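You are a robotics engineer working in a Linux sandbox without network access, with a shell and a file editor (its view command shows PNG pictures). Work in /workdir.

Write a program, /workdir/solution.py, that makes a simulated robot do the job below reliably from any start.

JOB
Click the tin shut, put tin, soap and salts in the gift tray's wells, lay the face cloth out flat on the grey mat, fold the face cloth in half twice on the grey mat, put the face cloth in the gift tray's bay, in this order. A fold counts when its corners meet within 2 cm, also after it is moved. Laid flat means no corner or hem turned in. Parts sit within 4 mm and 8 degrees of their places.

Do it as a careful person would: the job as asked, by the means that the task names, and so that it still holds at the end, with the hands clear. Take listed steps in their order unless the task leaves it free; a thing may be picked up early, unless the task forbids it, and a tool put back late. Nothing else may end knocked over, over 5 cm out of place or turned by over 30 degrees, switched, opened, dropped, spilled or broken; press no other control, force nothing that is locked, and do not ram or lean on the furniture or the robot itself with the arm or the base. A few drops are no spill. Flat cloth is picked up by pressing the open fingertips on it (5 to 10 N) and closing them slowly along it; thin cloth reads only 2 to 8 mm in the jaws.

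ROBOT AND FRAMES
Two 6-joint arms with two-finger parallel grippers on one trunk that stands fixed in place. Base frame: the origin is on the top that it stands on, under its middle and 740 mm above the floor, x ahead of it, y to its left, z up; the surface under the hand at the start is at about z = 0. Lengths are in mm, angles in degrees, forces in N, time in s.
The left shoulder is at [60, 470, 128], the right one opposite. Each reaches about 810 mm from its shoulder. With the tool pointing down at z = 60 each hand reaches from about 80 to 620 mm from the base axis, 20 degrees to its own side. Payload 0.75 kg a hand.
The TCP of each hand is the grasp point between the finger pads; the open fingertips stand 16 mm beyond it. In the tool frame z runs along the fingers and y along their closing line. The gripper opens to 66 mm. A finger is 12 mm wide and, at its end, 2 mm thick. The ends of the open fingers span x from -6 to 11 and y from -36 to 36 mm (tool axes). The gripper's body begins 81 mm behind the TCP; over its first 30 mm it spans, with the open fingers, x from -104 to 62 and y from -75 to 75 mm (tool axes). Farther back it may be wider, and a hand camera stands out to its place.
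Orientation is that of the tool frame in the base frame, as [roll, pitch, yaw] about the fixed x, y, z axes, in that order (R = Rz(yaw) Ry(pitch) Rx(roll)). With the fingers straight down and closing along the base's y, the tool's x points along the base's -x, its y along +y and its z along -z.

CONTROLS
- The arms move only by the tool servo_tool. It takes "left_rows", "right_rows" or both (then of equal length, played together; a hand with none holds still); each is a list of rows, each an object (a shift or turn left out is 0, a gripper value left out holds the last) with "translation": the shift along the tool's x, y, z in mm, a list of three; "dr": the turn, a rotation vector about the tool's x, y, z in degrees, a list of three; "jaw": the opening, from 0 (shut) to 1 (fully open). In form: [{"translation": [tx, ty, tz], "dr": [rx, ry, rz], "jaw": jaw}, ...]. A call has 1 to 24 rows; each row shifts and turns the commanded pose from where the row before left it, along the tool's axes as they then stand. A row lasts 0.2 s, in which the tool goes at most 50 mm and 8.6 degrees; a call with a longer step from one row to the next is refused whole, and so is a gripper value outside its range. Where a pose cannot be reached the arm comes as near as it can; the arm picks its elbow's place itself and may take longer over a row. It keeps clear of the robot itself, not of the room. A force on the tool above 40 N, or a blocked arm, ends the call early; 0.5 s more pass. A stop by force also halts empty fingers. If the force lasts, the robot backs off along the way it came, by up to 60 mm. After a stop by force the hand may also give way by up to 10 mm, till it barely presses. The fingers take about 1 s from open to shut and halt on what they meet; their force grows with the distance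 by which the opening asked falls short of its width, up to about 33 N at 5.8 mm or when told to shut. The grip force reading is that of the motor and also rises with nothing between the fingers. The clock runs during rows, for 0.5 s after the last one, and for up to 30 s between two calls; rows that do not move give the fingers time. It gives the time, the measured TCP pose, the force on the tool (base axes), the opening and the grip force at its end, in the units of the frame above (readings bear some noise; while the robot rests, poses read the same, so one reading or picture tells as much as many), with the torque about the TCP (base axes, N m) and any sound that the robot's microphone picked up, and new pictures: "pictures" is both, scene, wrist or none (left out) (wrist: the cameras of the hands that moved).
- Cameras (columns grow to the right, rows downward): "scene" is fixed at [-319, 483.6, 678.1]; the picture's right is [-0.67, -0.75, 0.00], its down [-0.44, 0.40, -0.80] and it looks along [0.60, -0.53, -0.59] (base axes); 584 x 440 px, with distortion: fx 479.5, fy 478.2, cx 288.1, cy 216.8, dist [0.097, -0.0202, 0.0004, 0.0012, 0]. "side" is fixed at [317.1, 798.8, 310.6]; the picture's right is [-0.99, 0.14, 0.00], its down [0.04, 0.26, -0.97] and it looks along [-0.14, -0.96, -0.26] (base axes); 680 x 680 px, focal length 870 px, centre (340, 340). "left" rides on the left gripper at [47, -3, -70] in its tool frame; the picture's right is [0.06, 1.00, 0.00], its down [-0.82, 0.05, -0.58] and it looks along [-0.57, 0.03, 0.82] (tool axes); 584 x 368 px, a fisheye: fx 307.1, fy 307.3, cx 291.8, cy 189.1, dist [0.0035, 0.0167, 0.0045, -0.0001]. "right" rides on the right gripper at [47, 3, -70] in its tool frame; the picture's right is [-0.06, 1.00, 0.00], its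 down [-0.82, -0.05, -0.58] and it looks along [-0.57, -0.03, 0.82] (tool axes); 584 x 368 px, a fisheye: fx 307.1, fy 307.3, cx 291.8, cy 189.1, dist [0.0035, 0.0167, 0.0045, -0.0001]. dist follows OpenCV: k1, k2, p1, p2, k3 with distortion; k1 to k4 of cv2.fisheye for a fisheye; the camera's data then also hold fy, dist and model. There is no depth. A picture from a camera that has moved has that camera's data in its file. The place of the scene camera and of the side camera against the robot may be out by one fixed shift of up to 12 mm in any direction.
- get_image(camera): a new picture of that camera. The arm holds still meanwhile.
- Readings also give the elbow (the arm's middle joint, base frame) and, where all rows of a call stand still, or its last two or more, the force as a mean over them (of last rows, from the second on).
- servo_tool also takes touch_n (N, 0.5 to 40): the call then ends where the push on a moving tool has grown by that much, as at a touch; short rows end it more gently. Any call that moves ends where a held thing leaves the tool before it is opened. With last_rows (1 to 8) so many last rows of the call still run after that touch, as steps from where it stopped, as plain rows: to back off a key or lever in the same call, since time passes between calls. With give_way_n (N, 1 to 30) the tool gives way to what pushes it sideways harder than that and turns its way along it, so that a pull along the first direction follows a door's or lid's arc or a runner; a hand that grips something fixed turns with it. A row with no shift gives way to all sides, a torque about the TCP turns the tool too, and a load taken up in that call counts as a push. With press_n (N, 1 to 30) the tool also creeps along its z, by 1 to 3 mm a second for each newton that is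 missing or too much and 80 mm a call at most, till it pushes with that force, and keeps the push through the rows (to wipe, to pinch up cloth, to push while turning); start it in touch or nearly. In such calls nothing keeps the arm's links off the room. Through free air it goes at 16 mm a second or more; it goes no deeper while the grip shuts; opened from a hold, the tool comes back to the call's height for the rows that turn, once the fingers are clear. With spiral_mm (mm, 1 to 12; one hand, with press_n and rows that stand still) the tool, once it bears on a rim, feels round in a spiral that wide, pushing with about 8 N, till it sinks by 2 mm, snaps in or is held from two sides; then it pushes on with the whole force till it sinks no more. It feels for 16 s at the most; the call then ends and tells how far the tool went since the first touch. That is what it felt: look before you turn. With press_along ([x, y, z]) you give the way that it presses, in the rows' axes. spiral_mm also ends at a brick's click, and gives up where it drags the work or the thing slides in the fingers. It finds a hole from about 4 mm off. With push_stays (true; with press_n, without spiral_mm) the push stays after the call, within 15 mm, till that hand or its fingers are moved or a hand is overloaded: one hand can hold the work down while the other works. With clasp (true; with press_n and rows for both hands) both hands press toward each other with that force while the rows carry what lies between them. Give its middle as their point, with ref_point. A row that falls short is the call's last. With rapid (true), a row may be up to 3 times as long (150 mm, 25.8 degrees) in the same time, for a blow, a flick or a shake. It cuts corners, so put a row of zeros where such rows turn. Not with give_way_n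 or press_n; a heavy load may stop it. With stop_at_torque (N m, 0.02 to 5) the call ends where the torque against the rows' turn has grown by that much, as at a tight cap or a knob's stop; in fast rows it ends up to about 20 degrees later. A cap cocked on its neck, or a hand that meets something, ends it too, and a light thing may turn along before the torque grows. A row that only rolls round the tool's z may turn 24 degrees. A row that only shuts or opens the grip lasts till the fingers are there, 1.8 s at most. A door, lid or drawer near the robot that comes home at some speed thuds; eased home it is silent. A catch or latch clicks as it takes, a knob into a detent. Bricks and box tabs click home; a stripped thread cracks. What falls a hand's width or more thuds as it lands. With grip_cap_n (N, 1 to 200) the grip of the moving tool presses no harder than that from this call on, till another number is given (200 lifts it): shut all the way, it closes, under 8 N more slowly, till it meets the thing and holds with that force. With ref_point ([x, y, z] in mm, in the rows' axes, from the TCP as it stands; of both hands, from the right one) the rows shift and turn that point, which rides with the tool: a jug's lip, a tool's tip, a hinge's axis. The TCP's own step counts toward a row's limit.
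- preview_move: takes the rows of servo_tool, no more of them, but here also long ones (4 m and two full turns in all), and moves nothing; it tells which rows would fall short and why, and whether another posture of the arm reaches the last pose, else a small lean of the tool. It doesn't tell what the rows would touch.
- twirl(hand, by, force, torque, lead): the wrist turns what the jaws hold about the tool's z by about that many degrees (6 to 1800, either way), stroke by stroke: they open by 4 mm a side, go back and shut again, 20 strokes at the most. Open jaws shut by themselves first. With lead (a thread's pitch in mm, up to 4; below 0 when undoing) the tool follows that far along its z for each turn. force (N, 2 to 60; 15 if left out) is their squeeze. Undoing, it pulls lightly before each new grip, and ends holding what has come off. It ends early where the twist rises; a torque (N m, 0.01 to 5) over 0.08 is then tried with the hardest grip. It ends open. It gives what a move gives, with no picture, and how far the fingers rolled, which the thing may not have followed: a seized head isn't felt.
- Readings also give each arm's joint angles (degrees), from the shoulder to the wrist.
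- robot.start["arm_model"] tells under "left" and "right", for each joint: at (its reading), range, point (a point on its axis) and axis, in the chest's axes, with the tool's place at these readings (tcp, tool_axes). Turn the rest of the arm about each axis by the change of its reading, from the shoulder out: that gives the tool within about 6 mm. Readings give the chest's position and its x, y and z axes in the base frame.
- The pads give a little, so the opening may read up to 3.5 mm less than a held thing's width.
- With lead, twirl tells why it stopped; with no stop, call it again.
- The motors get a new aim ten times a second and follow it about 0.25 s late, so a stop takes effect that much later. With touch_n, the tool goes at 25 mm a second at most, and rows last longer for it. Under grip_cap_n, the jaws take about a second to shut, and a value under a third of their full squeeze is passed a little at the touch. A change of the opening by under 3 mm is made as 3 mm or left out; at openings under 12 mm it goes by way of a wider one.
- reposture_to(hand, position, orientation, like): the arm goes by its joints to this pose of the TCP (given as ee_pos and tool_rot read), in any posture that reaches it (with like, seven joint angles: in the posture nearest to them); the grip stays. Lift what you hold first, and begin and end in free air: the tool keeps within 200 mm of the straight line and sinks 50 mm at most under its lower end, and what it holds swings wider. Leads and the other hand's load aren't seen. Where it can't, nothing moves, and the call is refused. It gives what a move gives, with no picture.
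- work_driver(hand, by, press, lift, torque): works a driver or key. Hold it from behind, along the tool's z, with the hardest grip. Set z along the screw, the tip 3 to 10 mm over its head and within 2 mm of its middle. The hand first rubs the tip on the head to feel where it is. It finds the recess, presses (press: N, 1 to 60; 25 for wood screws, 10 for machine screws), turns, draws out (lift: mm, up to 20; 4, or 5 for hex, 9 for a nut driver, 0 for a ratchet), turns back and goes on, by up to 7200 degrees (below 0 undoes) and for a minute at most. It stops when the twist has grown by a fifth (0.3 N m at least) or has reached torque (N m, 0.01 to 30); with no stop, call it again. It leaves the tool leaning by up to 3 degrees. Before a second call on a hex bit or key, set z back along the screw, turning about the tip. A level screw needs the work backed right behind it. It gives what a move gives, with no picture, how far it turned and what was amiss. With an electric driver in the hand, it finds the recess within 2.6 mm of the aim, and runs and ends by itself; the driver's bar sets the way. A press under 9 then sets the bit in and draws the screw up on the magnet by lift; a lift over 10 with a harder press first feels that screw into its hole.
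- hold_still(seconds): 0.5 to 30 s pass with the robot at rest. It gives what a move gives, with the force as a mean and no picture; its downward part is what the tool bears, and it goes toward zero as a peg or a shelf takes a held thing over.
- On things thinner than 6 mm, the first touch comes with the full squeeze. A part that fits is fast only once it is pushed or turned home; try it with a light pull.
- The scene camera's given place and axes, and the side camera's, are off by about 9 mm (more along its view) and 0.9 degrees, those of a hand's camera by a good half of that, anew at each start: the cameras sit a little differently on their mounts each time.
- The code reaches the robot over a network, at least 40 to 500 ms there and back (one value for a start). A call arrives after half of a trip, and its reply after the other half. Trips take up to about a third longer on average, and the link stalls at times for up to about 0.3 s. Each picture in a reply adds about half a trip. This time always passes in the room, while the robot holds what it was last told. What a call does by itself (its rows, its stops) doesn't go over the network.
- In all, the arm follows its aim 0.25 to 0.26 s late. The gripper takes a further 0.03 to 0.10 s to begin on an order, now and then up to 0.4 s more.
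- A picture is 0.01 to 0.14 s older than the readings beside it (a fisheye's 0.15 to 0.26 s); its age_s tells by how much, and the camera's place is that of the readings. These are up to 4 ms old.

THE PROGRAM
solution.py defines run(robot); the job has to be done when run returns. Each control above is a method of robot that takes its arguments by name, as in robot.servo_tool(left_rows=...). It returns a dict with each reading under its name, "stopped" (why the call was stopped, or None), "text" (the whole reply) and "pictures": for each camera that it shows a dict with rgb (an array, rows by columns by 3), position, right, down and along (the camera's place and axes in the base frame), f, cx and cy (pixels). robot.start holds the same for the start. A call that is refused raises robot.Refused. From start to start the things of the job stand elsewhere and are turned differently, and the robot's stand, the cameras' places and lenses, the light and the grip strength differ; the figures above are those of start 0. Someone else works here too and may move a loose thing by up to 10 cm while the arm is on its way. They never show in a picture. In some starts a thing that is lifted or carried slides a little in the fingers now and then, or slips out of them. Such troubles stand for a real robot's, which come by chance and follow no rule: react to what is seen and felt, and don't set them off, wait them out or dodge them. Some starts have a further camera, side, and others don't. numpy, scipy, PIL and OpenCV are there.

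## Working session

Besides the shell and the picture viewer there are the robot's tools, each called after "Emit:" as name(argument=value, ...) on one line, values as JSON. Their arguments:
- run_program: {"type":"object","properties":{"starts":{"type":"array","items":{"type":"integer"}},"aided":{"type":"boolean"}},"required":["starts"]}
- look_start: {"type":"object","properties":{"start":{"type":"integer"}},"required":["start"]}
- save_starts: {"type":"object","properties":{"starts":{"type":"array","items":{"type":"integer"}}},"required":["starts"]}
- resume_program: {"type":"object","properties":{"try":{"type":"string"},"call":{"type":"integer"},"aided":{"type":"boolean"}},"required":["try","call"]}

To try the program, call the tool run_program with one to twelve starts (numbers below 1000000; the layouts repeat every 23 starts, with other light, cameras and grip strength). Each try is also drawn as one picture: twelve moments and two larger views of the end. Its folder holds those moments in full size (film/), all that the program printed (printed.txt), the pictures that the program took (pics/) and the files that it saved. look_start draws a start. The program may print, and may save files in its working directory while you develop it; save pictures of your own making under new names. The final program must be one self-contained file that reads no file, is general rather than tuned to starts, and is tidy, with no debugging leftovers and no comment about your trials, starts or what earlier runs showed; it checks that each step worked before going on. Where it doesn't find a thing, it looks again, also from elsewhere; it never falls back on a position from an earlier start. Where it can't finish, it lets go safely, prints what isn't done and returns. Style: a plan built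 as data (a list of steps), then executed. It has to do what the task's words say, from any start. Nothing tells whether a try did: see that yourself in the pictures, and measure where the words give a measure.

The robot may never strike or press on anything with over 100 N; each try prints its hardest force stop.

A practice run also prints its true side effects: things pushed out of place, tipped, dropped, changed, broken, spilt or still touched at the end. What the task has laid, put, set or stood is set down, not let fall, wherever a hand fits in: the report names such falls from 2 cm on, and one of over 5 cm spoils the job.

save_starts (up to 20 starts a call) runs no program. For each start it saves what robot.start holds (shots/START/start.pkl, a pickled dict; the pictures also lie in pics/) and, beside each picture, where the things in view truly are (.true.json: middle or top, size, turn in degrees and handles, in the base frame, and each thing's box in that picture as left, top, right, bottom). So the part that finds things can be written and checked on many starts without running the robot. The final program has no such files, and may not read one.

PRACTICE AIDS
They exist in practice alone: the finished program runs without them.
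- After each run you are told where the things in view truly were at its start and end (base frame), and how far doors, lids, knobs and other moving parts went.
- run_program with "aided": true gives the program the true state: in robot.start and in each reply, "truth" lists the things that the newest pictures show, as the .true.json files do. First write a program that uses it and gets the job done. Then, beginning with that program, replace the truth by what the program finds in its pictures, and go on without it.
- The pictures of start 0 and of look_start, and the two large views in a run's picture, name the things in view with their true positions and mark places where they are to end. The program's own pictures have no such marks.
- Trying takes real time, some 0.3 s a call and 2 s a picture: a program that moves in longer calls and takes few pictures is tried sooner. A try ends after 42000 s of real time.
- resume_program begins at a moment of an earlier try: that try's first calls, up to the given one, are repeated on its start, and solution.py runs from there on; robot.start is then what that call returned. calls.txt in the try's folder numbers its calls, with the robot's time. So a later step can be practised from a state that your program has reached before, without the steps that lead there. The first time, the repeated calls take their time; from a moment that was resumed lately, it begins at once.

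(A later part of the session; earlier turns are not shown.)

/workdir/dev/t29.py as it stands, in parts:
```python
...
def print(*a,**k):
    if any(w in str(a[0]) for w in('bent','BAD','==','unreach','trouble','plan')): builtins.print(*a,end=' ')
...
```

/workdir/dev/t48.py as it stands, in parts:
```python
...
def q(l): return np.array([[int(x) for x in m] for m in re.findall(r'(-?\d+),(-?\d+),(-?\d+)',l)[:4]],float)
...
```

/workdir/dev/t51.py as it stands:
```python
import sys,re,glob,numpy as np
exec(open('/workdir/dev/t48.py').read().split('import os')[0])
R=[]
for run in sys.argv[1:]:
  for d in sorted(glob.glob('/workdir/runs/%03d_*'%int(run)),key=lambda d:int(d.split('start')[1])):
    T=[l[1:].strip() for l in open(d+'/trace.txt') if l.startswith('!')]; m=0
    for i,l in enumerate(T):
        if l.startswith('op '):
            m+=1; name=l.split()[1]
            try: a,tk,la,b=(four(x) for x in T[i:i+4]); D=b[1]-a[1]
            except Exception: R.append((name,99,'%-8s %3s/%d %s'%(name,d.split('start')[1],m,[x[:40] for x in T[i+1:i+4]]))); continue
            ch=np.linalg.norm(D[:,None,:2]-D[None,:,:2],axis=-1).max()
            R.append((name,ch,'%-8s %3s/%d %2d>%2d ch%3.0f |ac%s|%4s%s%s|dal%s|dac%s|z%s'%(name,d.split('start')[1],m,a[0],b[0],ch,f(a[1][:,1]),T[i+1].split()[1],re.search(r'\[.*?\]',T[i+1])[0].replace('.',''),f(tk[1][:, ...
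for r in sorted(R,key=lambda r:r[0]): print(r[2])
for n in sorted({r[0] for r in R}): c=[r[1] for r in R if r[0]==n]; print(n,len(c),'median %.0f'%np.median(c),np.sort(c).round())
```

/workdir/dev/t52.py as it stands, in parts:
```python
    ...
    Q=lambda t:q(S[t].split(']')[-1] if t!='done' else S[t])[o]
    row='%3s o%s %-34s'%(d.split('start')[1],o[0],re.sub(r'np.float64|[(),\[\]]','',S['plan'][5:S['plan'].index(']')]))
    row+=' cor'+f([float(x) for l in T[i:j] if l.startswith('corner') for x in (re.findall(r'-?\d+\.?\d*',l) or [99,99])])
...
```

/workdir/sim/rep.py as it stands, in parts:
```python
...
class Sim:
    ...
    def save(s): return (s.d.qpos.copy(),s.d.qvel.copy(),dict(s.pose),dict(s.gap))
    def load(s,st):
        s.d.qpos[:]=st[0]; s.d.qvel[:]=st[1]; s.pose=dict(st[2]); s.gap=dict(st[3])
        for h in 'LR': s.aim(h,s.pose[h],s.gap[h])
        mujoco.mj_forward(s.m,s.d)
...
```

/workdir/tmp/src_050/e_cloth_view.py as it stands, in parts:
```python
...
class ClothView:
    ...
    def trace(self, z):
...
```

```bash
cd /workdir && python3 dev/t51.py 64 2>&1 | cut -c1-200 | tail -70; cat dev/t53.py; cat dev/w.py
```

```text
base     141/5 19>19 ch  8 |ac -8  -6   8   6|12.6[ 4 -2 10] 22  17  19   3|dal  5  -1  -2  -1|dac -1   2   2  -2|z 17   3   4   3
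base     145/2 22>27 ch 11 |ac -5  -4   7   2|11.3[ 8 -1 10] 50  27  25   8|dal  5   0   1  -6|dac  1   0   0  -2|z 20   3   4   3
base     148/5 25>22 ch  8 |ac-12  -7  11   8|11.0[ 7 -3 11] 49  17  19  18|dal  5   1  -3  -3|dac  1  -1   0   0|z 27  10   9   8
base     149/3 31>66 ch 63 |ac-15  -4  12   7| 9.2[10 -2 10] 21  14  13   7|dal 12  13  15 -39|dac  6   4  11 -21|z  5   3   3   6
base     150/1 19>15 ch 18 |ac -2   2   3  -4| 9.8[ 7 -2 12] 50  47  30  16|dal  6   0  -1  -7|dac -6  -2   3   7|z 20  16   8   3
base     151/1 18>22 ch 10 |ac  0  -5  10  -5|11.3[11 -5 10] 49  19  31   5|dal  3   1  -1  -2|dac -5  -1   3   4|z 22  12   9   6
far      142/1 23>71 ch 70 |ac -6  -4  15  -5|10.8[ -7 -15   8] 24  11   9   5|dal  6   8  15 -29|dac-17 -17  -9  42|z 13   4   3   3
far      147/2 14>14 ch  4 |ac -5  -4   1   8|11.2[-4 -9 12] 24  14   8   3|dal  1   0   2  -2|dac  0   1   0  -1|z 21  14   8   3
far      151/4 31>22 ch 16 |ac-14 -12  14  12|12.5[-10  -9  14] 14   3   9   3|dal  4   5  -1  -8|dac  4   5  -3  -5|z 15   3   8   3
force12  140/1 59>50 ch 20 |ac 38 -11 -10 -17|15.1[13 -6 12]  8  18  15  26|dal  2   2 -12   7|dac -6  -1   7   1|z 10  17   7  23
force12  141/2 16>17 ch  7 |ac -1  -1   4  -2|12.2[ 10 -11   9] 50  46  31   8|dal  3  -1   3  -3|dac -3  -1   4   0|z 25  14   9   3
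force12  144/3 17>17 ch  8 |ac -4  -6   6   4|14.3[12 -5  7] 51  33  33   5|dal  1  -3  -1   4|dac -3  -1   2   2|z 21   9   8   3
force12  147/5 19>20 ch  7 |ac -8  -5   4  10|11.0[ 13 -14  10] 34  14  14  12|dal  2   1  -1  -3|dac  3  -1  -3  -1|z 29  14   8   7
force12  148/2 19>17 ch 10 |ac -1  -4  10  -4|12.9[ 9 -5  8] 49  30  34  18|dal  3   1  -1  -2|dac -3  -2  -2   6|z 38  22  19  15
force3   141/3 17>17 ch 10 |ac -2  -4   7  -1|14.1[ 6 -0 11] 52  27  29  10|dal  3   1  -3   0|dac -5   0   1   5|z 23   6   7   3
force3   144/4 17>19 ch  8 |ac -6  -7   7   6|12.2[ 7 -1  9] 52  18  31   7|dal  4  -1  -2  -1|dac -3  -1   3   1|z 18   3   8   3
force3   148/3 17>20 ch  9 |ac -4  -6   8   2|12.9[10 -0 10] 57  36  39  23|dal -1  -1  -1   2|dac -1   0   4  -4|z 25  16  11  11
force3   149/1 18>25 ch 16 |ac -5   1   8  -3| 9.0[ 9 -2 12] 52  43  26  24|dal -4   0   2   3|dac -4  -7   0   9|z 47  19  11   3
inset21  144/1 17>18 ch 18 |ac  1  -3   6  -5|10.1[ 9 -6  7] 48  40  29  17|dal  5   2  -2  -4|dac -6  -4   1  10|z 29  15  11   7
inset21  147/3 14>19 ch 10 |ac -5  -3   1   7| 9.5[ 9 -1 11] 48  43  13   5|dal  6   2  -4  -4|dac -1   2   0   0|z 23   9   4   3
inset21  151/5 22>25 ch  7 |ac-10  -7  10   7|12.1[ 7 -0 10] 29  12  20  17|dal  2   0  -2   1|dac -1  -4   3   2|z 12   3   9   4
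inset42  141/4 17>19 ch  5 |ac -6  -5   7   5|12.9[ 6 -3 10] 40  18  19   8|dal  2   0   0  -2|dac -3  -1   2   0|z 15   6   5   3
inset42  144/5 19>50 ch 35 |ac -9  -8   9   7|10.8[ 8 -3  9] 34  19  21  11|dal  5   6   0 -13|dac-10  -9   0  20|z  9   3   3   3
inset42  145/1 15>22 ch 18 |ac  2   0   4  -5|10.9[ 4 -2 10] 51  43  28  12|dal  6   4  -1  -8|dac -7  -1   3   5|z 18   6   5   3
inset42  148/4 20>25 ch 16 |ac -5  -6  12  -1|11.0[11 -2 10] 52  26  30  21|dal  5   3  -4  -4|dac -7   0   1   6|z 22   6  11   7
inset42  149/2 32>31 ch  8 |ac-16  -4  11   9|12.1[12 -0 10] 33  27  17   5|dal  3   1  -4  -1|dac -2   1   1  -1|z 11   7   8   3
low      141/1 18>16 ch 17 |ac  7  -1   3 -10|10.0[ 7 -1 12] 37  37  24  18|dal  1   1  -2   0|dac-10   2   2   7|z 28  16  10   3
low      144/2 18>17 ch  7 |ac -4  -8   5   7|10.5[10 -2  8] 51  33  30   7|dal  1   2  -2  -3|dac  0   2   1  -3|z 30  18  12   8
low      147/4 19>19 ch  6 |ac -7  -4   2   9|11.9[ 8 -1 11] 52  21  14   9|dal  1  -2   3  -2|dac -1  -1   2   0|z 19   8   5   3
low      148/1 19>19 ch  3 |ac  0  -3  10  -6|11.8[11 -7  8] 45  44  30  11|dal  1   1   0   0|dac -2  -1   1   1|z 24  14  11   8
pin      138/2 17>19 ch 10 |ac -6   2   4   0| 8.8[ 24 -12  12] 52  40  26  20|dal  3  -1   2  -4|dac -5   3   0   2|z 21  13   8   3
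pin      145/4 32>31 ch 13 |ac -8  -6   8   6| 8.6[ 23 -16  10] 49  11  20  17|dal -2  -1  -3   6|dac -3  -5   3   6|z 15   3   6   3
pin      147/1 17>14 ch 22 |ac  1   1   3  -6| 8.8[ 16 -10  10] 49  42  27  19|dal  5   0  -1  -3|dac -8  -3  -2  13|z 21  13   7   3
pin      150/3 23>26 ch  8 |ac-11   1   8   3| 8.6[ 22 -12  10] 48  34  18   3|dal  2  -3  -1   1|dac -5  -1   2   2|z 20  17  10   3
pin      151/3 24>31 ch 12 |ac -9  -7  10   6| 9.4[22 -8 11] 42  21  23  16|dal  1   1  -4   2|dac -6  -5   4   6|z 16   3   9   3
pin      154/2 25>18 ch 14 |ac -4   3   7  -5|12.5[ 21 -14  12] 51  37  25  13|dal  0  -1  -3   5|dac -3   0  -5   7|z 35  20  14   9
swing22  138/1 18>17 ch 10 |ac -2   4   3  -5| 8.8[ 3 -3 10] 33  22  16  16|dal  3  -1  -1  -1|dac -5   1   0   4|z 23  16  10   4
swing22  145/3 27>32 ch  7 |ac -4  -5   7   1| 9.4[ 6 -2  8] 38   8  14  11|dal  1   1   1  -3|dac -3   0   1   3|z 24   3   7   9
swing22  150/2 15>23 ch 10 |ac -7  -2   6   4| 9.2[ 4 -2 10] 43  35  19  16|dal -1   3  -1   0|dac -5   4   2  -2|z 19  17   9   4
swing22  151/2 22>24 ch 11 |ac -5  -6  12  -1| 9.0[10 -1 11] 43  22  17  18|dal  1   0   0   0|dac -4  -1  -2   7|z 23   8   8   3
swing22  154/1 15>25 ch 21 |ac  0   1   5  -6|10.1[ 3 -2  9] 33  19  10  11|dal  9   2   0 -12|dac -4   4   3  -3|z 23  11   6   3
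base 6 median 11 [ 8.  8. 10. 11. 18. 63.]
far 3 median 16 [ 4. 16. 70.]
force12 5 median 8 [ 7.  7.  8. 10. 20.]
force3 4 median 9 [ 8.  9. 10. 16.]
inset21 3 median 10 [ 7. 10. 18.]
inset42 5 median 16 [ 5.  8. 16. 18. 35.]
low 4 median 6 [ 3.  6.  7. 17.]
pin 6 median 13 [ 8. 10. 12. 13. 14. 22.]
swing22 5 median 10 [ 7. 10. 10. 11. 21.]
# fold 1: what predicts the sideways error?
import sys,re,glob,ast,numpy as np
exec(open('/workdir/dev/t48.py').read().split('import os')[0])
X=[]
for run in sys.argv[1:]:
  for d in sorted(glob.glob('/workdir/runs/%03d_*'%int(run)),key=lambda d:int(d.split('start')[1])):
    A=open(d+'/trace.txt').read().splitlines(); T=[l[1:].strip() for l in A if l.startswith('!')]
    try: i=next(k for k,l in enumerate(T) if l.startswith('plan')); j=next(k for k,l in enumerate(T) if l.startswith('done'))
    except StopIteration: continue
    S={l.split()[0]:l for l in T[i:j+1]}; P=q(S['plan'].split(']')[-1]); c=P[:,:2]-P[:,:2].mean(0)
    o=[int(np.argmax(c@v)) for v in ((-1,-1),(-1,1),(1,1),(1,-1))]
    if o[0]!=1: continue
    V=T[0].split(); skew=float(V[2]) if len(V)>3 and int(run)<60 else 10
    Q=lambda t:q(S[t].split(']')[-1] if t!='done' else S[t])[o]
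    cor=[[float(x) for x in re.findall(r'-?\d+\.?\d*',l)] for l in T[i:j] if l.startswith('corner')]
    if not all(cor): continue
    s=lambda t:(Q(t)[0,1]-Q(t)[3,1]+Q(t)[1,1]-Q(t)[2,1])/2
    tr=[l for l in A if l.startswith('   true')][0]; way=np.array(ast.literal_eval(tr.split('way')[1].split(' o')[0]))
    lie=lambda t:Q(t)[2:,1].mean(); mov=lambda t:Q(t)[:2,1].mean()
    X.append([int(d.split('start')[1]),s('done')-skew,s('down')-skew,s('open')-skew,s('plan'),s('taut'),cor[2][1],cor[3][1],Q('apex')[2,1],Q('took')[1,1]-Q('plan')[1,1],Q('took')[0,1]-Q('plan')[0,1],lie('taut')-lie('plan'),lie('done')-lie('apex'),mov('done')-mov('down'),np.degrees(np.arctan2(-way[1],-way[0])),float(S['plan'].split()[1])])
X=np.array(X); N='start done down open plan taut seenL seenR errL tookL tookR lieMove lieLate movLate angle draw'.split()
print(' '.join('%7s'%n for n in N))
for r in X[np.argsort(X[:,1])]: print(' '.join('%7.1f'%x for x in r))
print(' '.join('%7.2f'%np.corrcoef(X[:,1],X[:,k])[0,1] for k in range(len(N)))); print(' '.join('%7.1f'%x for x in X.std(0)))

def trueC(F):
    t=corners_now(F.world.rig); return np.array(t['own_corners'],float) if t else np.zeros((4,3))
def uv(F,way,o=None):
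    C=trueC(F); Q=(C[:,:2]-(C[:,:2].mean(0) if o is None else o))@np.array([way,-across(way)]).T
    print('   true',C.astype(int).tolist(),'way',np.round(way,4).tolist(),'o',None if o is None else np.round(o,1).tolist())
    return ' '.join('%d,%d,%d'%(round(a),round(b),round(z)) for (a,b),z in zip(Q,C[:,2]))
def variant():
    import fcntl
    with open('/workdir/tmp/count.txt','a+') as f:
        fcntl.flock(f,fcntl.LOCK_EX); f.seek(0); n=len(f.read()); f.write('x')
    return n
```

```bash
cd /workdir && python3 dev/t53.py 51 64; cat dev/t48.py; T=free python3 dev/t48.py 51 64 | cut -c1-170
```

```text
  start    done    down    open    plan    taut   seenL   seenR    errL   tookL   tookR lieMove lieLate movLate   angle    draw
  150.0   -10.5    -8.0   -12.0     7.0     6.0    -1.6     1.5     0.0   -11.0     6.0    -1.5     0.0    -2.5     0.3    33.0
  138.0    -9.5    -8.0   -11.5     1.0     4.5    -9.7    -5.7    -2.0   -12.0     4.0   -10.5     0.0    -1.5     0.8    37.0
  147.0    -8.0    -7.5    -5.0     8.0     5.5    -2.9     0.1    -2.0   -17.0     7.0    -4.0     0.0    -0.5     0.5    33.0
  149.0    -7.5    -8.0    -6.5     8.0     6.0     3.6     6.0     0.0    -9.0     5.0     1.5     0.5     1.0     0.5    33.0
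  145.0    -6.0    -6.5    -3.0    11.5     5.0     3.1     6.5    -4.0   -10.0     3.0     3.5     0.0     0.5     1.2    39.0
  154.0    -5.5    -8.0    -7.5     6.5     2.0     5.2     5.7     0.0    -9.0     6.0     4.0     0.0     2.5    -0.7    36.0
   99.0    -4.5    -6.0    -3.5    10.5     3.5     4.4     5.9    -4.0   -11.0     5.0     5.0     0.0     1.5     0.7    32.0
  104.0    -3.0    -6.5    -4.0    10.0     5.0     5.2     7.3    -1.0   -10.0     4.0     4.5     0.0     3.5     0.8    32.0
  141.0    -3.0    -5.0    -5.0     6.0    -1.0     9.0     9.3    -2.0   -10.0     5.0     6.0     0.0     2.0     0.3    36.0
   75.0    -2.5    -3.0    -6.0     3.5     7.5   -10.4    -5.6     3.0    -9.0     8.0    -3.5     0.0     0.5    -4.9    61.0
  106.0    -1.5    -5.0    -3.5     8.0     0.5     0.8     7.2     0.0   -11.0     6.0     6.0     0.0     3.5     0.4    39.0
  151.0    -1.5    -4.0    -0.5    16.5     7.5     5.7    11.0     0.0   -12.0     4.0     7.0     0.5     3.0     0.9    36.0
   88.0    -0.5    -4.0     3.0     7.0     1.5     2.4     7.4     0.0    -9.0     6.0     3.0     0.0     3.5    -0.1    90.0
  142.0    -0.5    -5.0     2.0    10.5     2.0    10.5     9.2    -2.0   -10.0     9.0     8.0     0.0     4.5     0.8    34.0
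  101.0    -0.5    -5.0     2.5    13.0     3.5     6.1    12.0    -2.0   -12.0     5.0     6.0    -0.5     4.0     1.2    32.0
  148.0     1.0    -2.5    -1.0     1.5    -5.0     5.7     7.5    -1.0   -10.0     8.0     5.0     0.0     3.5    -0.3    38.0
   93.0     1.5    -1.5     9.0     8.0     1.5     7.6     9.9    -1.0    -8.0     7.0     7.0     0.0     3.0    -0.2    37.0
  144.0     2.0    -3.5     0.5     6.5    -2.5     4.1    14.0     2.0   -10.0     7.0     7.5    -0.5     5.5     0.9    38.0
  107.0     4.0    -1.0    -0.5     7.5     0.5     4.7     8.7     2.0    -9.0     6.0     6.0     0.0     5.0     0.1    35.0
  -0.41    1.00    0.91    0.81    0.12   -0.59    0.50    0.65    0.36    0.42    0.38    0.72   -0.31    0.90   -0.08    0.19
   25.6     3.9     2.2     5.0     3.6     3.3     5.4     5.1     1.8     1.9     1.5     4.7     0.2     2.1     1.3    13.4
import sys,re,glob,numpy as np
np.set_printoptions(suppress=True,linewidth=200,precision=1)
def q(l): return np.array([[int(x) for x in m] for m in re.findall(r'(-?\d+),(-?\d+),(-?\d+)',l)[:4]],float)
def four(l):
    m=re.search(r'<4:(\d+) al\[(.*?)\] ac\[(.*?)\] z\[(.*?)\]',l)
    return None if not m else (int(m[1]),np.array([m[k].split() for k in(2,3,4)],float).T)
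f=lambda v:' '.join('%3.0f'%x for x in np.ravel(v))
def desc(Q): return '%s |%s |%s'%(f((Q[0]-Q[1])[:2]),f((Q[2]-Q[3])[:2]),f((Q[:2].mean(0)-Q[2:].mean(0))[:2]))
import os; TAGS=os.environ.get('T','bay').split(',')
print('start variant         | fold1 R(s,x) L(s,x) | max c0-c1 | c2-c3 | mov-lie  z0 || bay max ...'); R=[]
for run in sys.argv[1:]:
  for d in sorted(glob.glob('/workdir/runs/%03d_*'%int(run)),key=lambda d:int(d.split('start')[1])):
    T=[l[1:].strip() for l in open(d+'/trace.txt') if l.startswith('!')]; g=lambda t:[l for l in T if l.startswith(t)]
    row='%3s %-16s'%(d.split('start')[1],' '.join(g('V')[0].split()[2:]) if g('V') else '')
    D=[l for l in g('done') if not four(l)]
    if D: Q=q(D[-1]); a,b=Q[1]-Q[0],Q[2]-Q[3]; row+='|'+f([a[1],a[0],b[1],b[0]])
    else: row+='|'+' '*15
    for tag in (g('wiped') or g('done'),*(g(t) for t in TAGS)):
        if tag and four(tag[-1]): m,Q=four(tag[-1]); row+=' ||%3d: %s z%2d'%(m,desc(Q),Q[0,2])
    print(row,*g('trouble'),*g('could'))
start variant         | fold1 R(s,x) L(s,x) | max c0-c1 | c2-c3 | mov-lie  z0 || bay max ...
 74 14 -1 -3 21     | 13  13   8  -7 || 23:  -8   7 |  8   3 |-14   3 z26 || 22:  -7   7 | 11   3 |-13   3 z37
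 75 12 3 -7 25      | 11   5   8  -8 || 11:  -1   0 |  8   6 | -4   2 z22 || 19:  -7  -1 |  1 -11 | -7 -11 z28
 88 17 3 -7 21      | 18   8  15 -20 || 23:   1   4 | 15  16 | -1  -2 z24 || 23:   3   4 | 19  13 |  5  -2 z36 trouble the first fold's corners do not meet
 93 17 3 -7 21      | 23  15  14 -21 || 28:  -3   6 | 20  20 |  8   4 z20 || 25:   1  12 | 20  11 | 12  -0 z23 trouble the first fold's corners do not meet
 94 14 -1 -3 21     |271 -34 275  -2 || 31: -25 -17 |-10 -15 |  6   1 z15 || 25: -20 -15 |-11 -13 |  4  -3 z28 trouble the first fold's corners do not meet trouble the se
 96 14 -1 -3 25     |272   2 275  23 || 99:  -1 -37 | 45   8 | 25  64 z19
 99 12 3 -7 21      | 10   2   5 -14 || 27: -13  -2 |  7  14 |  3  16 z22 || 17: -10   6 |  7   2 |  6  10 z29
101 17 3 -7 25      | 20  13  13 -22 || 33:  -2   8 | 14  19 |  2  18 z24 || 40:   0  13 | 17  19 |  6  21 z29
104 12 3 -7 25      | 11   5   7 -10 || 18:  -7   3 |  7   9 | -9  -5 z24 || 20:  -4   7 |  4 -10 | -6 -12 z29
106 12 3 -7 21      | 12   7   9 -13 || 16: -11   5 | 10  12 | -0   2 z23 || 25:  -7   2 | 14 -12 |  2 -14 z28
107 14 -1 -3 25     | 20  15  16 -15 || 25:  -5   8 | 19  11 |  9  10 z25 || 23:  -1  10 | 14   7 | 10   8 z31 trouble the gift tray would not slide
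109 17 3 -7 25      |265  41 274   8 || 19:   5  -4 |-15 -11 |  5   4 z13 || 14:   2  -6 |-12   6 |  4  -2 z27 trouble the gift tray would not slide
138                 |  3  -1  -2  -9 || 18: -16  -6 | -2   8 |  4   2 z21 || 19: -11 -16 |  5   2 |  7  -6 z21 trouble no grip
140                 |251  82 275  15 || 59:  -8  49 | 35   9 |  6  27 z16 || 50:  -6  44 | 16  13 | 12  20 z10
141                 |  9   6   5 -14 || 18: -16   9 |  7  13 | -2   7 z27 || 19:  -5  -5 | 11   6 |  3 -14 z17
142                 | 13   3   6 -21 || 23:  -7  -2 |  7  20 | -3 -10 z22 || 71:  -9  -2 | 51 -31 | 11 -44 z13
144                 | 13   7  11 -14 || 17: -13   4 | 10  11 | -4  -2 z23 || 50:  -4  -2 | 21 -18 | 10 -36 z 9
145                 |  6   5   2 -10 || 15: -15   2 |  3   9 |  1   2 z21 || 31: -10   0 | 14  -1 | 10 -22 z15 trouble no grip
147                 |  5  -1  -1 -11 || 17: -17   0 |  0   9 | -0   2 z23 || 20:  -5   1 |  8  -8 |  8 -10 z29
148                 | 13   7   9 -17 || 19:  -7   3 | 11  15 | -5  -3 z24 || 22:   0  -3 | 14   3 |  4 -19 z27
149                 |  5  -1   0 -12 || 18: -15  -4 |  2  11 | -4  -4 z21 || 66: -19  -9 | 54  37 | 16  -9 z 5
150                 |  1  -1  -2  -8 || 19: -19  -4 | -2   7 | -2   0 z23 || 26: -15 -16 |  2   5 |  4 -16 z20 trouble no grip
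151                 | 11  10   6 -16 || 18:  -5   5 |  6  15 |-10  -3 z22 || 25:  -1   0 |  9   4 | -1 -22 z12
154                 |  7   1   2 -11 || 15: -15  -1 |  2  11 | -2   1 z21 || 18: -10 -10 | 10   0 |  8  -4 z35 trouble no grip
```

```bash
cd /workdir && cat > dev/t54.py <<'E'
import sys,re,glob,ast,numpy as np
exec(open('/workdir/dev/t48.py').read().split('import os')[0])
X=[]
nums=lambda s:[float(x) for x in re.findall(r'-?\d+\.?\d*',s)]
for run in sys.argv[1:]:
  for d in sorted(glob.glob('/workdir/runs/%03d_*'%int(run)),key=lambda d:int(d.split('start')[1])):
    A=open(d+'/trace.txt').read().splitlines(); T=[l[1:].strip() for l in A if l.startswith('!')]
    try: i=next(k for k,l in enumerate(T) if l.startswith('plan')); j=next(k for k,l in enumerate(T) if l.startswith('done'))
    except StopIteration: continue
    S={l.split()[0]:l for l in T[i:j+1]}; P=q(S['plan'].split(']')[-1]); c=P[:,:2]-P[:,:2].mean(0)
    o=[int(np.argmax(c@v)) for v in ((-1,-1),(-1,1),(1,1),(1,-1))]
    if o[0]!=1: continue
    V=T[0].split(); skew=float(V[2]) if len(V)>3 and int(run)<60 else 10
    if int(run)==50: print(V); continue
    Q=lambda t:q(S[t].split(']')[-1] if t!='done' else S[t])[o]
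    cor=[nums(l) for l in T[i:j] if l.startswith('corner')]
    if not all(cor): continue
    s=lambda t:(Q(t)[0,1]-Q(t)[3,1]+Q(t)[1,1]-Q(t)[2,1])/2
    rot=lambda t:Q(t)[3,0]-Q(t)[2,0]
    dif=lambda t:Q(t)[0,0]-Q(t)[3,0]-Q(t)[1,0]+Q(t)[2,0]
    fl=nums(S['apex'].split(']')[0]); pl=nums(S['plan'].split(']')[0].replace('np.float64',''))
    D=Q('done')
    X.append([int(d.split('start')[1]),skew,s('done')-skew,dif('done'),dif('down'),D[0,0]-D[3,0],D[1,0]-D[2,0],Q('taut')[2:,1].mean()-Q('plan')[2:,1].mean(),rot('plan'),rot('taut')-rot('plan'),fl[0],fl[1],fl[0]-fl[1],cor[2][0]-cor[3][0],(cor[2][1]+cor[3][1])/2,Q('taut')[1,2],Q('taut')[0,2],pl[1],pl[4],pl[3],pl[6]])
X=np.array(X); N='start cmd err dif difDn ovR ovL lieMv rot0 drot flapL flapR L-R seenX seenY zL zR tiltL tiltR etL etR'.split()
print(' '.join('%5s'%n for n in N))
for r in X[np.argsort(X[:,2])]: print(' '.join('%5.1f'%x for x in r))
print(' '.join('%5.2f'%np.corrcoef(X[:,2],X[:,k])[0,1] for k in range(len(N)))); print(' '.join('%5.1f'%x for x in X.std(0)))
np.save('/workdir/tmp/f1.npy',X)
E
python3 dev/t54.py 50 51 64 2>&1 | grep -v Warn
```

```text
  c /= stddev[:, None]
  c /= stddev[None, :]
['V', '6', '56', 'b']
['V', '2', '56', 'b']
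['V', '8', '50', 'b']
['V', '10', '56', 'b']
['V', '4', '50', 'b']
['V', '5', '50', 'd']
['V', '11', '56', 'd']
['V', '1', '50', 'd']
['V', '9', '50', 'd']
start   cmd   err   dif difDn   ovR   ovL lieMv  rot0  drot flapL flapR   L-R seenX seenY    zL    zR tiltL tiltR   etL   etR
150.0  10.0 -10.5   7.0  -6.0  -1.0  -8.0  -1.5  -2.0  -4.0  40.8  45.2  -4.4  -4.4  -0.1  10.0  17.0  16.0   0.0   4.0   8.0
138.0  10.0  -9.5   8.0  -1.0  -1.0  -9.0 -10.5   2.0  -8.0  42.7  44.2  -1.5 -12.5  -7.7   9.0  15.0  12.0   0.0   4.0   8.0
147.0  10.0  -8.0  10.0  -8.0  -1.0 -11.0  -4.0   1.0  -6.0  37.4  42.8  -5.4  -9.5  -1.4   7.0  15.0  16.0   0.0   4.0   8.0
149.0  10.0  -7.5  11.0  -1.0  -1.0 -12.0   1.5  -4.0   1.0  41.5  43.9  -2.4  -4.6   4.8  15.0  18.0  16.0   0.0   4.0   8.0
145.0  10.0  -6.0  15.0  -5.0   5.0 -10.0   3.5  -3.0   3.0  40.1  41.6  -1.5  -1.4   4.8  14.0  17.0  16.0   0.0   4.0   8.0
154.0  10.0  -5.5  12.0  -3.0   1.0 -11.0   4.0  -4.0   6.0  41.8  45.2  -3.4  -3.1   5.5  16.0  14.0   8.0   4.0   4.0   8.0
 99.0  12.0  -4.5  16.0  -5.0   2.0 -14.0   5.0  -2.0   5.0  42.0  43.8  -1.8  -0.2   5.2  10.0  18.0  16.0   0.0   4.0   8.0
104.0  12.0  -3.0  15.0  -1.0   5.0 -10.0   4.5  -1.0   3.0  40.0  42.2  -2.2   1.8   6.2  11.0  15.0  16.0   0.0   4.0   8.0
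141.0  10.0  -3.0  20.0  -1.0   6.0 -14.0   6.0   1.0   5.0  41.9  42.7  -0.8   3.2   9.2  12.0  13.0  16.0   0.0   4.0   8.0
 75.0  12.0  -2.5  13.0  -9.0   5.0  -8.0  -3.5   3.0  -3.0  38.5  42.6  -4.1  -3.3  -8.0  11.0  12.0  16.0   0.0   4.0   8.0
106.0  12.0  -1.5  20.0   9.0   7.0 -13.0   6.0  -1.0   2.0  42.0  39.8   2.2  -0.9   4.0  15.0  11.0   4.0   8.0   4.0   8.0
151.0  10.0  -1.5  26.0   5.0  10.0 -16.0   7.0  -6.0   2.0  39.5  40.2  -0.7  -1.4   8.3  11.0  14.0  16.0   0.0   4.0   8.0
 88.0  17.0  -0.5  28.0   2.0   8.0 -20.0   3.0   9.0  -1.0  41.0  42.4  -1.4   1.6   4.9   9.0  11.0  12.0   4.0   4.0   8.0
142.0  10.0  -0.5  24.0  -2.0   3.0 -21.0   8.0  -3.0   8.0  42.8  43.2  -0.4   4.4   9.8  14.0  18.0  16.0   0.0   4.0   8.0
101.0  17.0  -0.5  35.0  -4.0  13.0 -22.0   6.0  -2.0   2.0  40.0  42.6  -2.6  -4.9   9.1  13.0  15.0  16.0   0.0   4.0   4.0
148.0  10.0   1.0  24.0   4.0   7.0 -17.0   5.0   1.0   7.0  42.9  43.9  -1.0   6.8   6.6  15.0  13.0   4.0   8.0   4.0   8.0
 93.0  17.0   1.5  36.0   4.0  15.0 -21.0   7.0  -5.0  10.0  41.9  41.4   0.5   0.9   8.8  16.0  16.0   4.0   8.0   4.0   8.0
144.0  10.0   2.0  21.0  13.0   7.0 -14.0   7.5  -1.0   6.0  42.7  40.6   2.1   3.9   9.1  15.0  11.0   4.0   8.0   4.0   4.0
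107.0  14.0   4.0  30.0  -4.0  15.0 -15.0   6.0  -3.0   5.0  40.4  41.7  -1.3   2.7   6.7  15.0  15.0   4.0   8.0   4.0   8.0
-0.41  0.49  1.00  0.85  0.49  0.85 -0.68  0.72 -0.02  0.68  0.19 -0.59  0.60  0.75  0.59  0.51 -0.41 -0.58  0.66   nan -0.32
 25.6   2.5   3.9   8.5   5.5   5.0   4.4   4.7   3.3   4.7   1.5   1.5   1.9   4.7   5.1   2.7   2.3   5.2   3.5   0.0   1.2
```

```bash
cd /workdir && cat > tmp/fit.py <<'E'
import numpy as np,itertools
X=np.load('/workdir/tmp/f1.npy'); N='start cmd err dif difDn ovR ovL lieMv rot0 drot flapL flapR L-R seenX seenY zL zR tiltL tiltR etL etR'.split()
c={n:X[:,i] for i,n in enumerate(N)}; y=c['err']+c['cmd']; R=[]
for k in (0,1,2,3):
  for cols in itertools.combinations(['rot0','flapL','flapR','L-R','seenX','seenY','tiltL'],k):
    A=np.c_[np.ones(len(y)),c['cmd']-10,*[c[n]-c[n].mean() for n in cols]]; b=np.linalg.lstsq(A,y,rcond=None)[0]
    H=A@np.linalg.pinv(A); loo=(y-A@b)/(1-np.diag(H)); R.append((np.sqrt((loo**2).mean()),cols,b.round(2),[c[n].mean().round(1) for n in cols]))
for r in sorted(R,key=lambda r:r[0])[:10]+[R[0]]: print('%.2f'%r[0],*r[1:])
E
python3 tmp/fit.py
```

```text
2.07 ('flapR', 'seenX', 'tiltL') [ 6.19  1.49 -0.72  0.46 -0.17] [np.float64(42.6), np.float64(-1.1), np.float64(12.0)]
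2.14 ('flapR', 'seenX') [ 6.11  1.54 -0.82  0.52] [np.float64(42.6), np.float64(-1.1)]
2.21 ('seenX', 'tiltL') [ 6.05  1.58  0.51 -0.2 ] [np.float64(-1.1), np.float64(12.0)]
2.29 ('flapL', 'L-R', 'seenX') [ 6.1   1.55 -0.73  0.85  0.5 ] [np.float64(41.0), np.float64(-1.6), np.float64(-1.1)]
2.29 ('flapL', 'flapR', 'seenX') [ 6.1   1.55  0.12 -0.85  0.5 ] [np.float64(41.0), np.float64(42.6), np.float64(-1.1)]
2.29 ('flapR', 'L-R', 'seenX') [ 6.1   1.55 -0.73  0.12  0.5 ] [np.float64(42.6), np.float64(-1.6), np.float64(-1.1)]
2.30 ('L-R', 'seenX') [5.96 1.63 0.5  0.48] [np.float64(-1.6), np.float64(-1.1)]
2.31 ('L-R', 'seenX', 'tiltL') [ 6.04  1.58  0.28  0.47 -0.16] [np.float64(-1.6), np.float64(-1.1), np.float64(12.0)]
2.31 ('flapR', 'seenX', 'seenY') [ 6.11  1.55 -0.83  0.54 -0.03] [np.float64(42.6), np.float64(-1.1), np.float64(4.5)]
2.35 ('flapL', 'seenX', 'tiltL') [ 6.17  1.51 -0.54  0.55 -0.27] [np.float64(41.0), np.float64(-1.1), np.float64(12.0)]
3.75 () [5.71 1.77] []
```

```bash
cd /workdir && cat > dev/t55.py <<'E'
# fold 2: what predicts the landing?
import sys,re,glob,ast,numpy as np
exec(open('/workdir/dev/t48.py').read().split('import os')[0])
X=[]
nums=lambda s:[float(x) for x in re.findall(r'-?\d+\.?\d*',s.replace('np.float64',''))]
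for run in sys.argv[1:]:
  for d in sorted(glob.glob('/workdir/runs/%03d_*'%int(run)),key=lambda d:int(d.split('start')[1])):
    A=open(d+'/trace.txt').read().splitlines(); T=[l[1:].strip() for l in A if l.startswith('!')]
    try: i=[k for k,l in enumerate(T) if l.startswith('plan')][1]; j=next(k for k,l in enumerate(T) if l.startswith('wiped') and k>i)
    except (StopIteration,IndexError): continue
    S={l.split()[0]:l for l in T[i:j+1]}; Q=lambda t:q(S[t].split(']')[-1] if t not in('done','wiped') else S[t]); P=Q('plan')
    if not(P[0,0]<P[2,0]-100 and P[1,0]<P[3,0]-100): continue
    cor=[nums(l) for l in T[i:j] if l.startswith('corner')]
    if len(cor)<2 or not all(cor): print('nosight',d); continue
    pl=nums(S['plan'].split(']')[0]); W=Q('wiped'); D=Q('done'); fl=nums(S['apex'].split(']')[0])[0]; tk=nums(S['took'].split('])]')[0])
    ml=lambda W:(W[:2,:2].mean(0)-W[2:,:2].mean(0))
    sq=[l for l in T[:i] if l.startswith('strip')][-1]; sd=nums(sq)
    X.append([int(d.split('start')[1]),*ml(W),*ml(D),*ml(Q('down')),pl[0],pl[1],pl[2],pl[3],*cor[0],*cor[1],fl,tk[0],*tk[1:3],*Q('apex')[2:,:2].mean(0),Q('apex')[2,0],Q('apex')[3,1],P[0,1]-P[1,1],P[2,1]-P[3,1],Q('taut')[0,2],Q('taut')[1,2]])
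X=np.array(X); N='start p t pDone tDone pDn tDn draw tilt lean etilt s0x s0y seenX seenY flap gap tkx tky lieAl lieAc l2al botAc ovR ovL z0 z1'.split()
print(' '.join('%5s'%n for n in N))
for r in X[np.argsort(X[:,2])]: print(' '.join('%5.0f'%x for x in r))
for c in (1,2): print(' '.join('%5.2f'%np.corrcoef(X[:,c],X[:,k])[0,1] for k in range(len(N))))
print(' '.join('%5.1f'%x for x in X.mean(0)));print(' '.join('%5.1f'%x for x in X.std(0)))
np.save('/workdir/tmp/f2.npy',X)
E
python3 dev/t55.py 50 51 64 2>&1 | grep -v -e Warn -e stddev
```

```text
nosight /workdir/runs/050_start79
start     p     t pDone tDone   pDn   tDn  draw  tilt  lean etilt   s0x   s0y seenX seenY  flap   gap   tkx   tky lieAl lieAc  l2al botAc   ovR   ovL    z0    z1
   80   -12   -10   -12   -10   -66     3    14     0    45     0    -2     1     0   -12    55     7     1     5     3     0     3    -5     1    11    23    39
  142    -4   -10    -4   -10   -42    -2    10     0    45    16    -1    -3    -8    -7    45     8    -0     5     0    14     4     3     4    20    21    45
   77   -10    -8   -10    -8   -62    14    41     0    45     8    -4     2    -6   -11    56     8     2    -1    -2    -4    -1    -7     5     7    34    33
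   69    -4    -7    -4    -7   -58     2    35     0    45     0    -2     1    -4    -6    51     8    -0     3    -2    -2    -1    -9     3    12    26    28
   85   -10    -6   -10    -6   -64     2    10     0    35     4    -4     2    -2   -10    52     8     1     4    -2    -1    -1    -4     3     5    21    34
   72    -3    -6    -3    -6   -54     5    10     0    45    12    -6     2    -5    -7    50     7     1     3    -2    -7     0   -12     7     9    32    35
  104    -9    -5    -9    -5   -38     8    10     0    45    12    -4    -3   -12    -8    46     8     1     3    -2     2     1    -2     6    10    19    46
  151   -10    -4   -10    -4   -40     6    20     0    45     8    -2    -3    -9   -13    50     8     2     3    -1     2     2    -6    10    16    25    50
  149    -4    -4    -4    -3   -54     4    19     0    45     4     1     1    -3   -12    54     8     1     6     2     1     3    -5    -1    12    28    28
  148    -4    -3    -4    -3   -35    10    50     0    40     8    -5    -3    -9   -13    47     8     3     0    -4     8     1     0     8    17    21    46
   82    -8    -3    -8    -2   -44     6    24     0    45     4     2    -2    -7   -10    50     9     2     3    -1    -2     1    -8     9    11    19    48
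  144    -4    -2    -4    -2   -40     8    50     0    30     0    -1    -2   -17   -16    52     8    -1     3     0     9     5     3     7    14    22    49
   88    -2    -2    -2    -2   -34    10    10     0    35     4    -2    -1    -5   -11    46     7     3    -4    -7     6     1    -3     8    20    19    41
   87    -2     0    -2     0   -61     8    10     0    40    12    -0     2     0    -8    53     7     1     4    -2    -5     1    -9     9     9    25    32
  150    -2     0    -2     0   -59     8    10     0    45     4     1     0    -0    -4    46     8     2     4     2    -2     1    -5    -1     8    18    26
  154    -1     0    -1     0   -60    10    10     0    35     8    -3     3    -2   -12    55     8     0     4    -0     4     1    -2     2    11    18    31
  145     1     2     1     2   -60    18    10     0    45    12    -2    -0    -3   -10    52     7     2     4    -4     6    -3     1     5    10     9    29
  147    -0     2    -0     2   -67    12    10     0    45     4     6    -1    -1   -11    50     8     1     3     2     4     1    -2    -1    11    10    35
   75    -4     2   -12     0   -46    18    50     0    45    16     0    -4   -14   -15    51     8     3    -2    -2     6     2     2     5     8    22    47
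  138     4     2     4     2   -66    14    25     0    45     4     6     0     4    -8    50     9     0     3    -0    -2    -1    -6    -1     9     3    18
  106    -0     2    -0     2   -34    14    49     0    40     4    -0    -4    -4   -11    46     8     2     2    -4     4     1    -3     7    13    18    40
   74   -14     3   -14     3   -40    13    50     0    30    12    -4    -0   -23   -17    51    10     3     2    -5     4    -1     2    13     7    22    50
   93     8     4     8     4   -31    11    50     0    30     0    -8    -0   -16   -17    47     7    -0     4    -8    14     2     3    16    21    10    44
  141    -2     6    -2     7   -22    12    10     0    45    16    -5    -2    -6     1    38     8     0     1    -2    -4     1   -10     6    14    30    51
  107     9    10     9    10   -36     7    50     0    40    12    -8    -2   -14   -11    42     8     0     4    -5     4     4    -2    16    13    14    44
   83   -12    14   -10    14   -33    19    46     0    40     4    -2    -2   -10    -8    48     6     1     2    -3    -5     0   -10    11    11    28    44
   99     4    16     4    16   -28    22    13     0    45    12     1    -6     4    -9    46     8     2     3    -5    -2    -2   -10     2    14    29    55
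  101     2    18     2    18   -31    26    11     0    45    16    -4    -0     4   -12    47     7     2     5    -8    -8     0   -18    14    21    19    44
 0.27  1.00  0.48  0.97  0.48  0.17  0.27 -0.03   nan  0.00  0.12 -0.05 -0.10  0.25  0.09 -0.44 -0.24 -0.29  0.15 -0.38  0.17  0.05 -0.00  0.10  0.41 -0.50 -0.17
 0.00  0.48  1.00  0.47  1.00  0.52  0.81  0.14   nan -0.07  0.30 -0.02 -0.36  0.09 -0.01 -0.44 -0.27  0.09  0.02 -0.53 -0.25 -0.22 -0.35  0.39  0.24 -0.14  0.29
110.4  -3.4   0.5  -3.6   0.5 -46.5  10.3  25.2   0.0  41.4   7.7  -1.8  -0.8  -5.9 -10.2  49.2   7.8   1.2   2.7  -2.3   1.6   0.9  -4.4   6.2  12.3  20.9  39.7
 30.5   5.7   7.1   5.8   7.1  13.5   6.2  17.0   0.0   5.2   5.2   3.4   2.1   6.6   3.8   4.0   0.7   1.1   2.2   2.8   5.5   1.8   5.1   4.9   4.3   7.1   9.0
```

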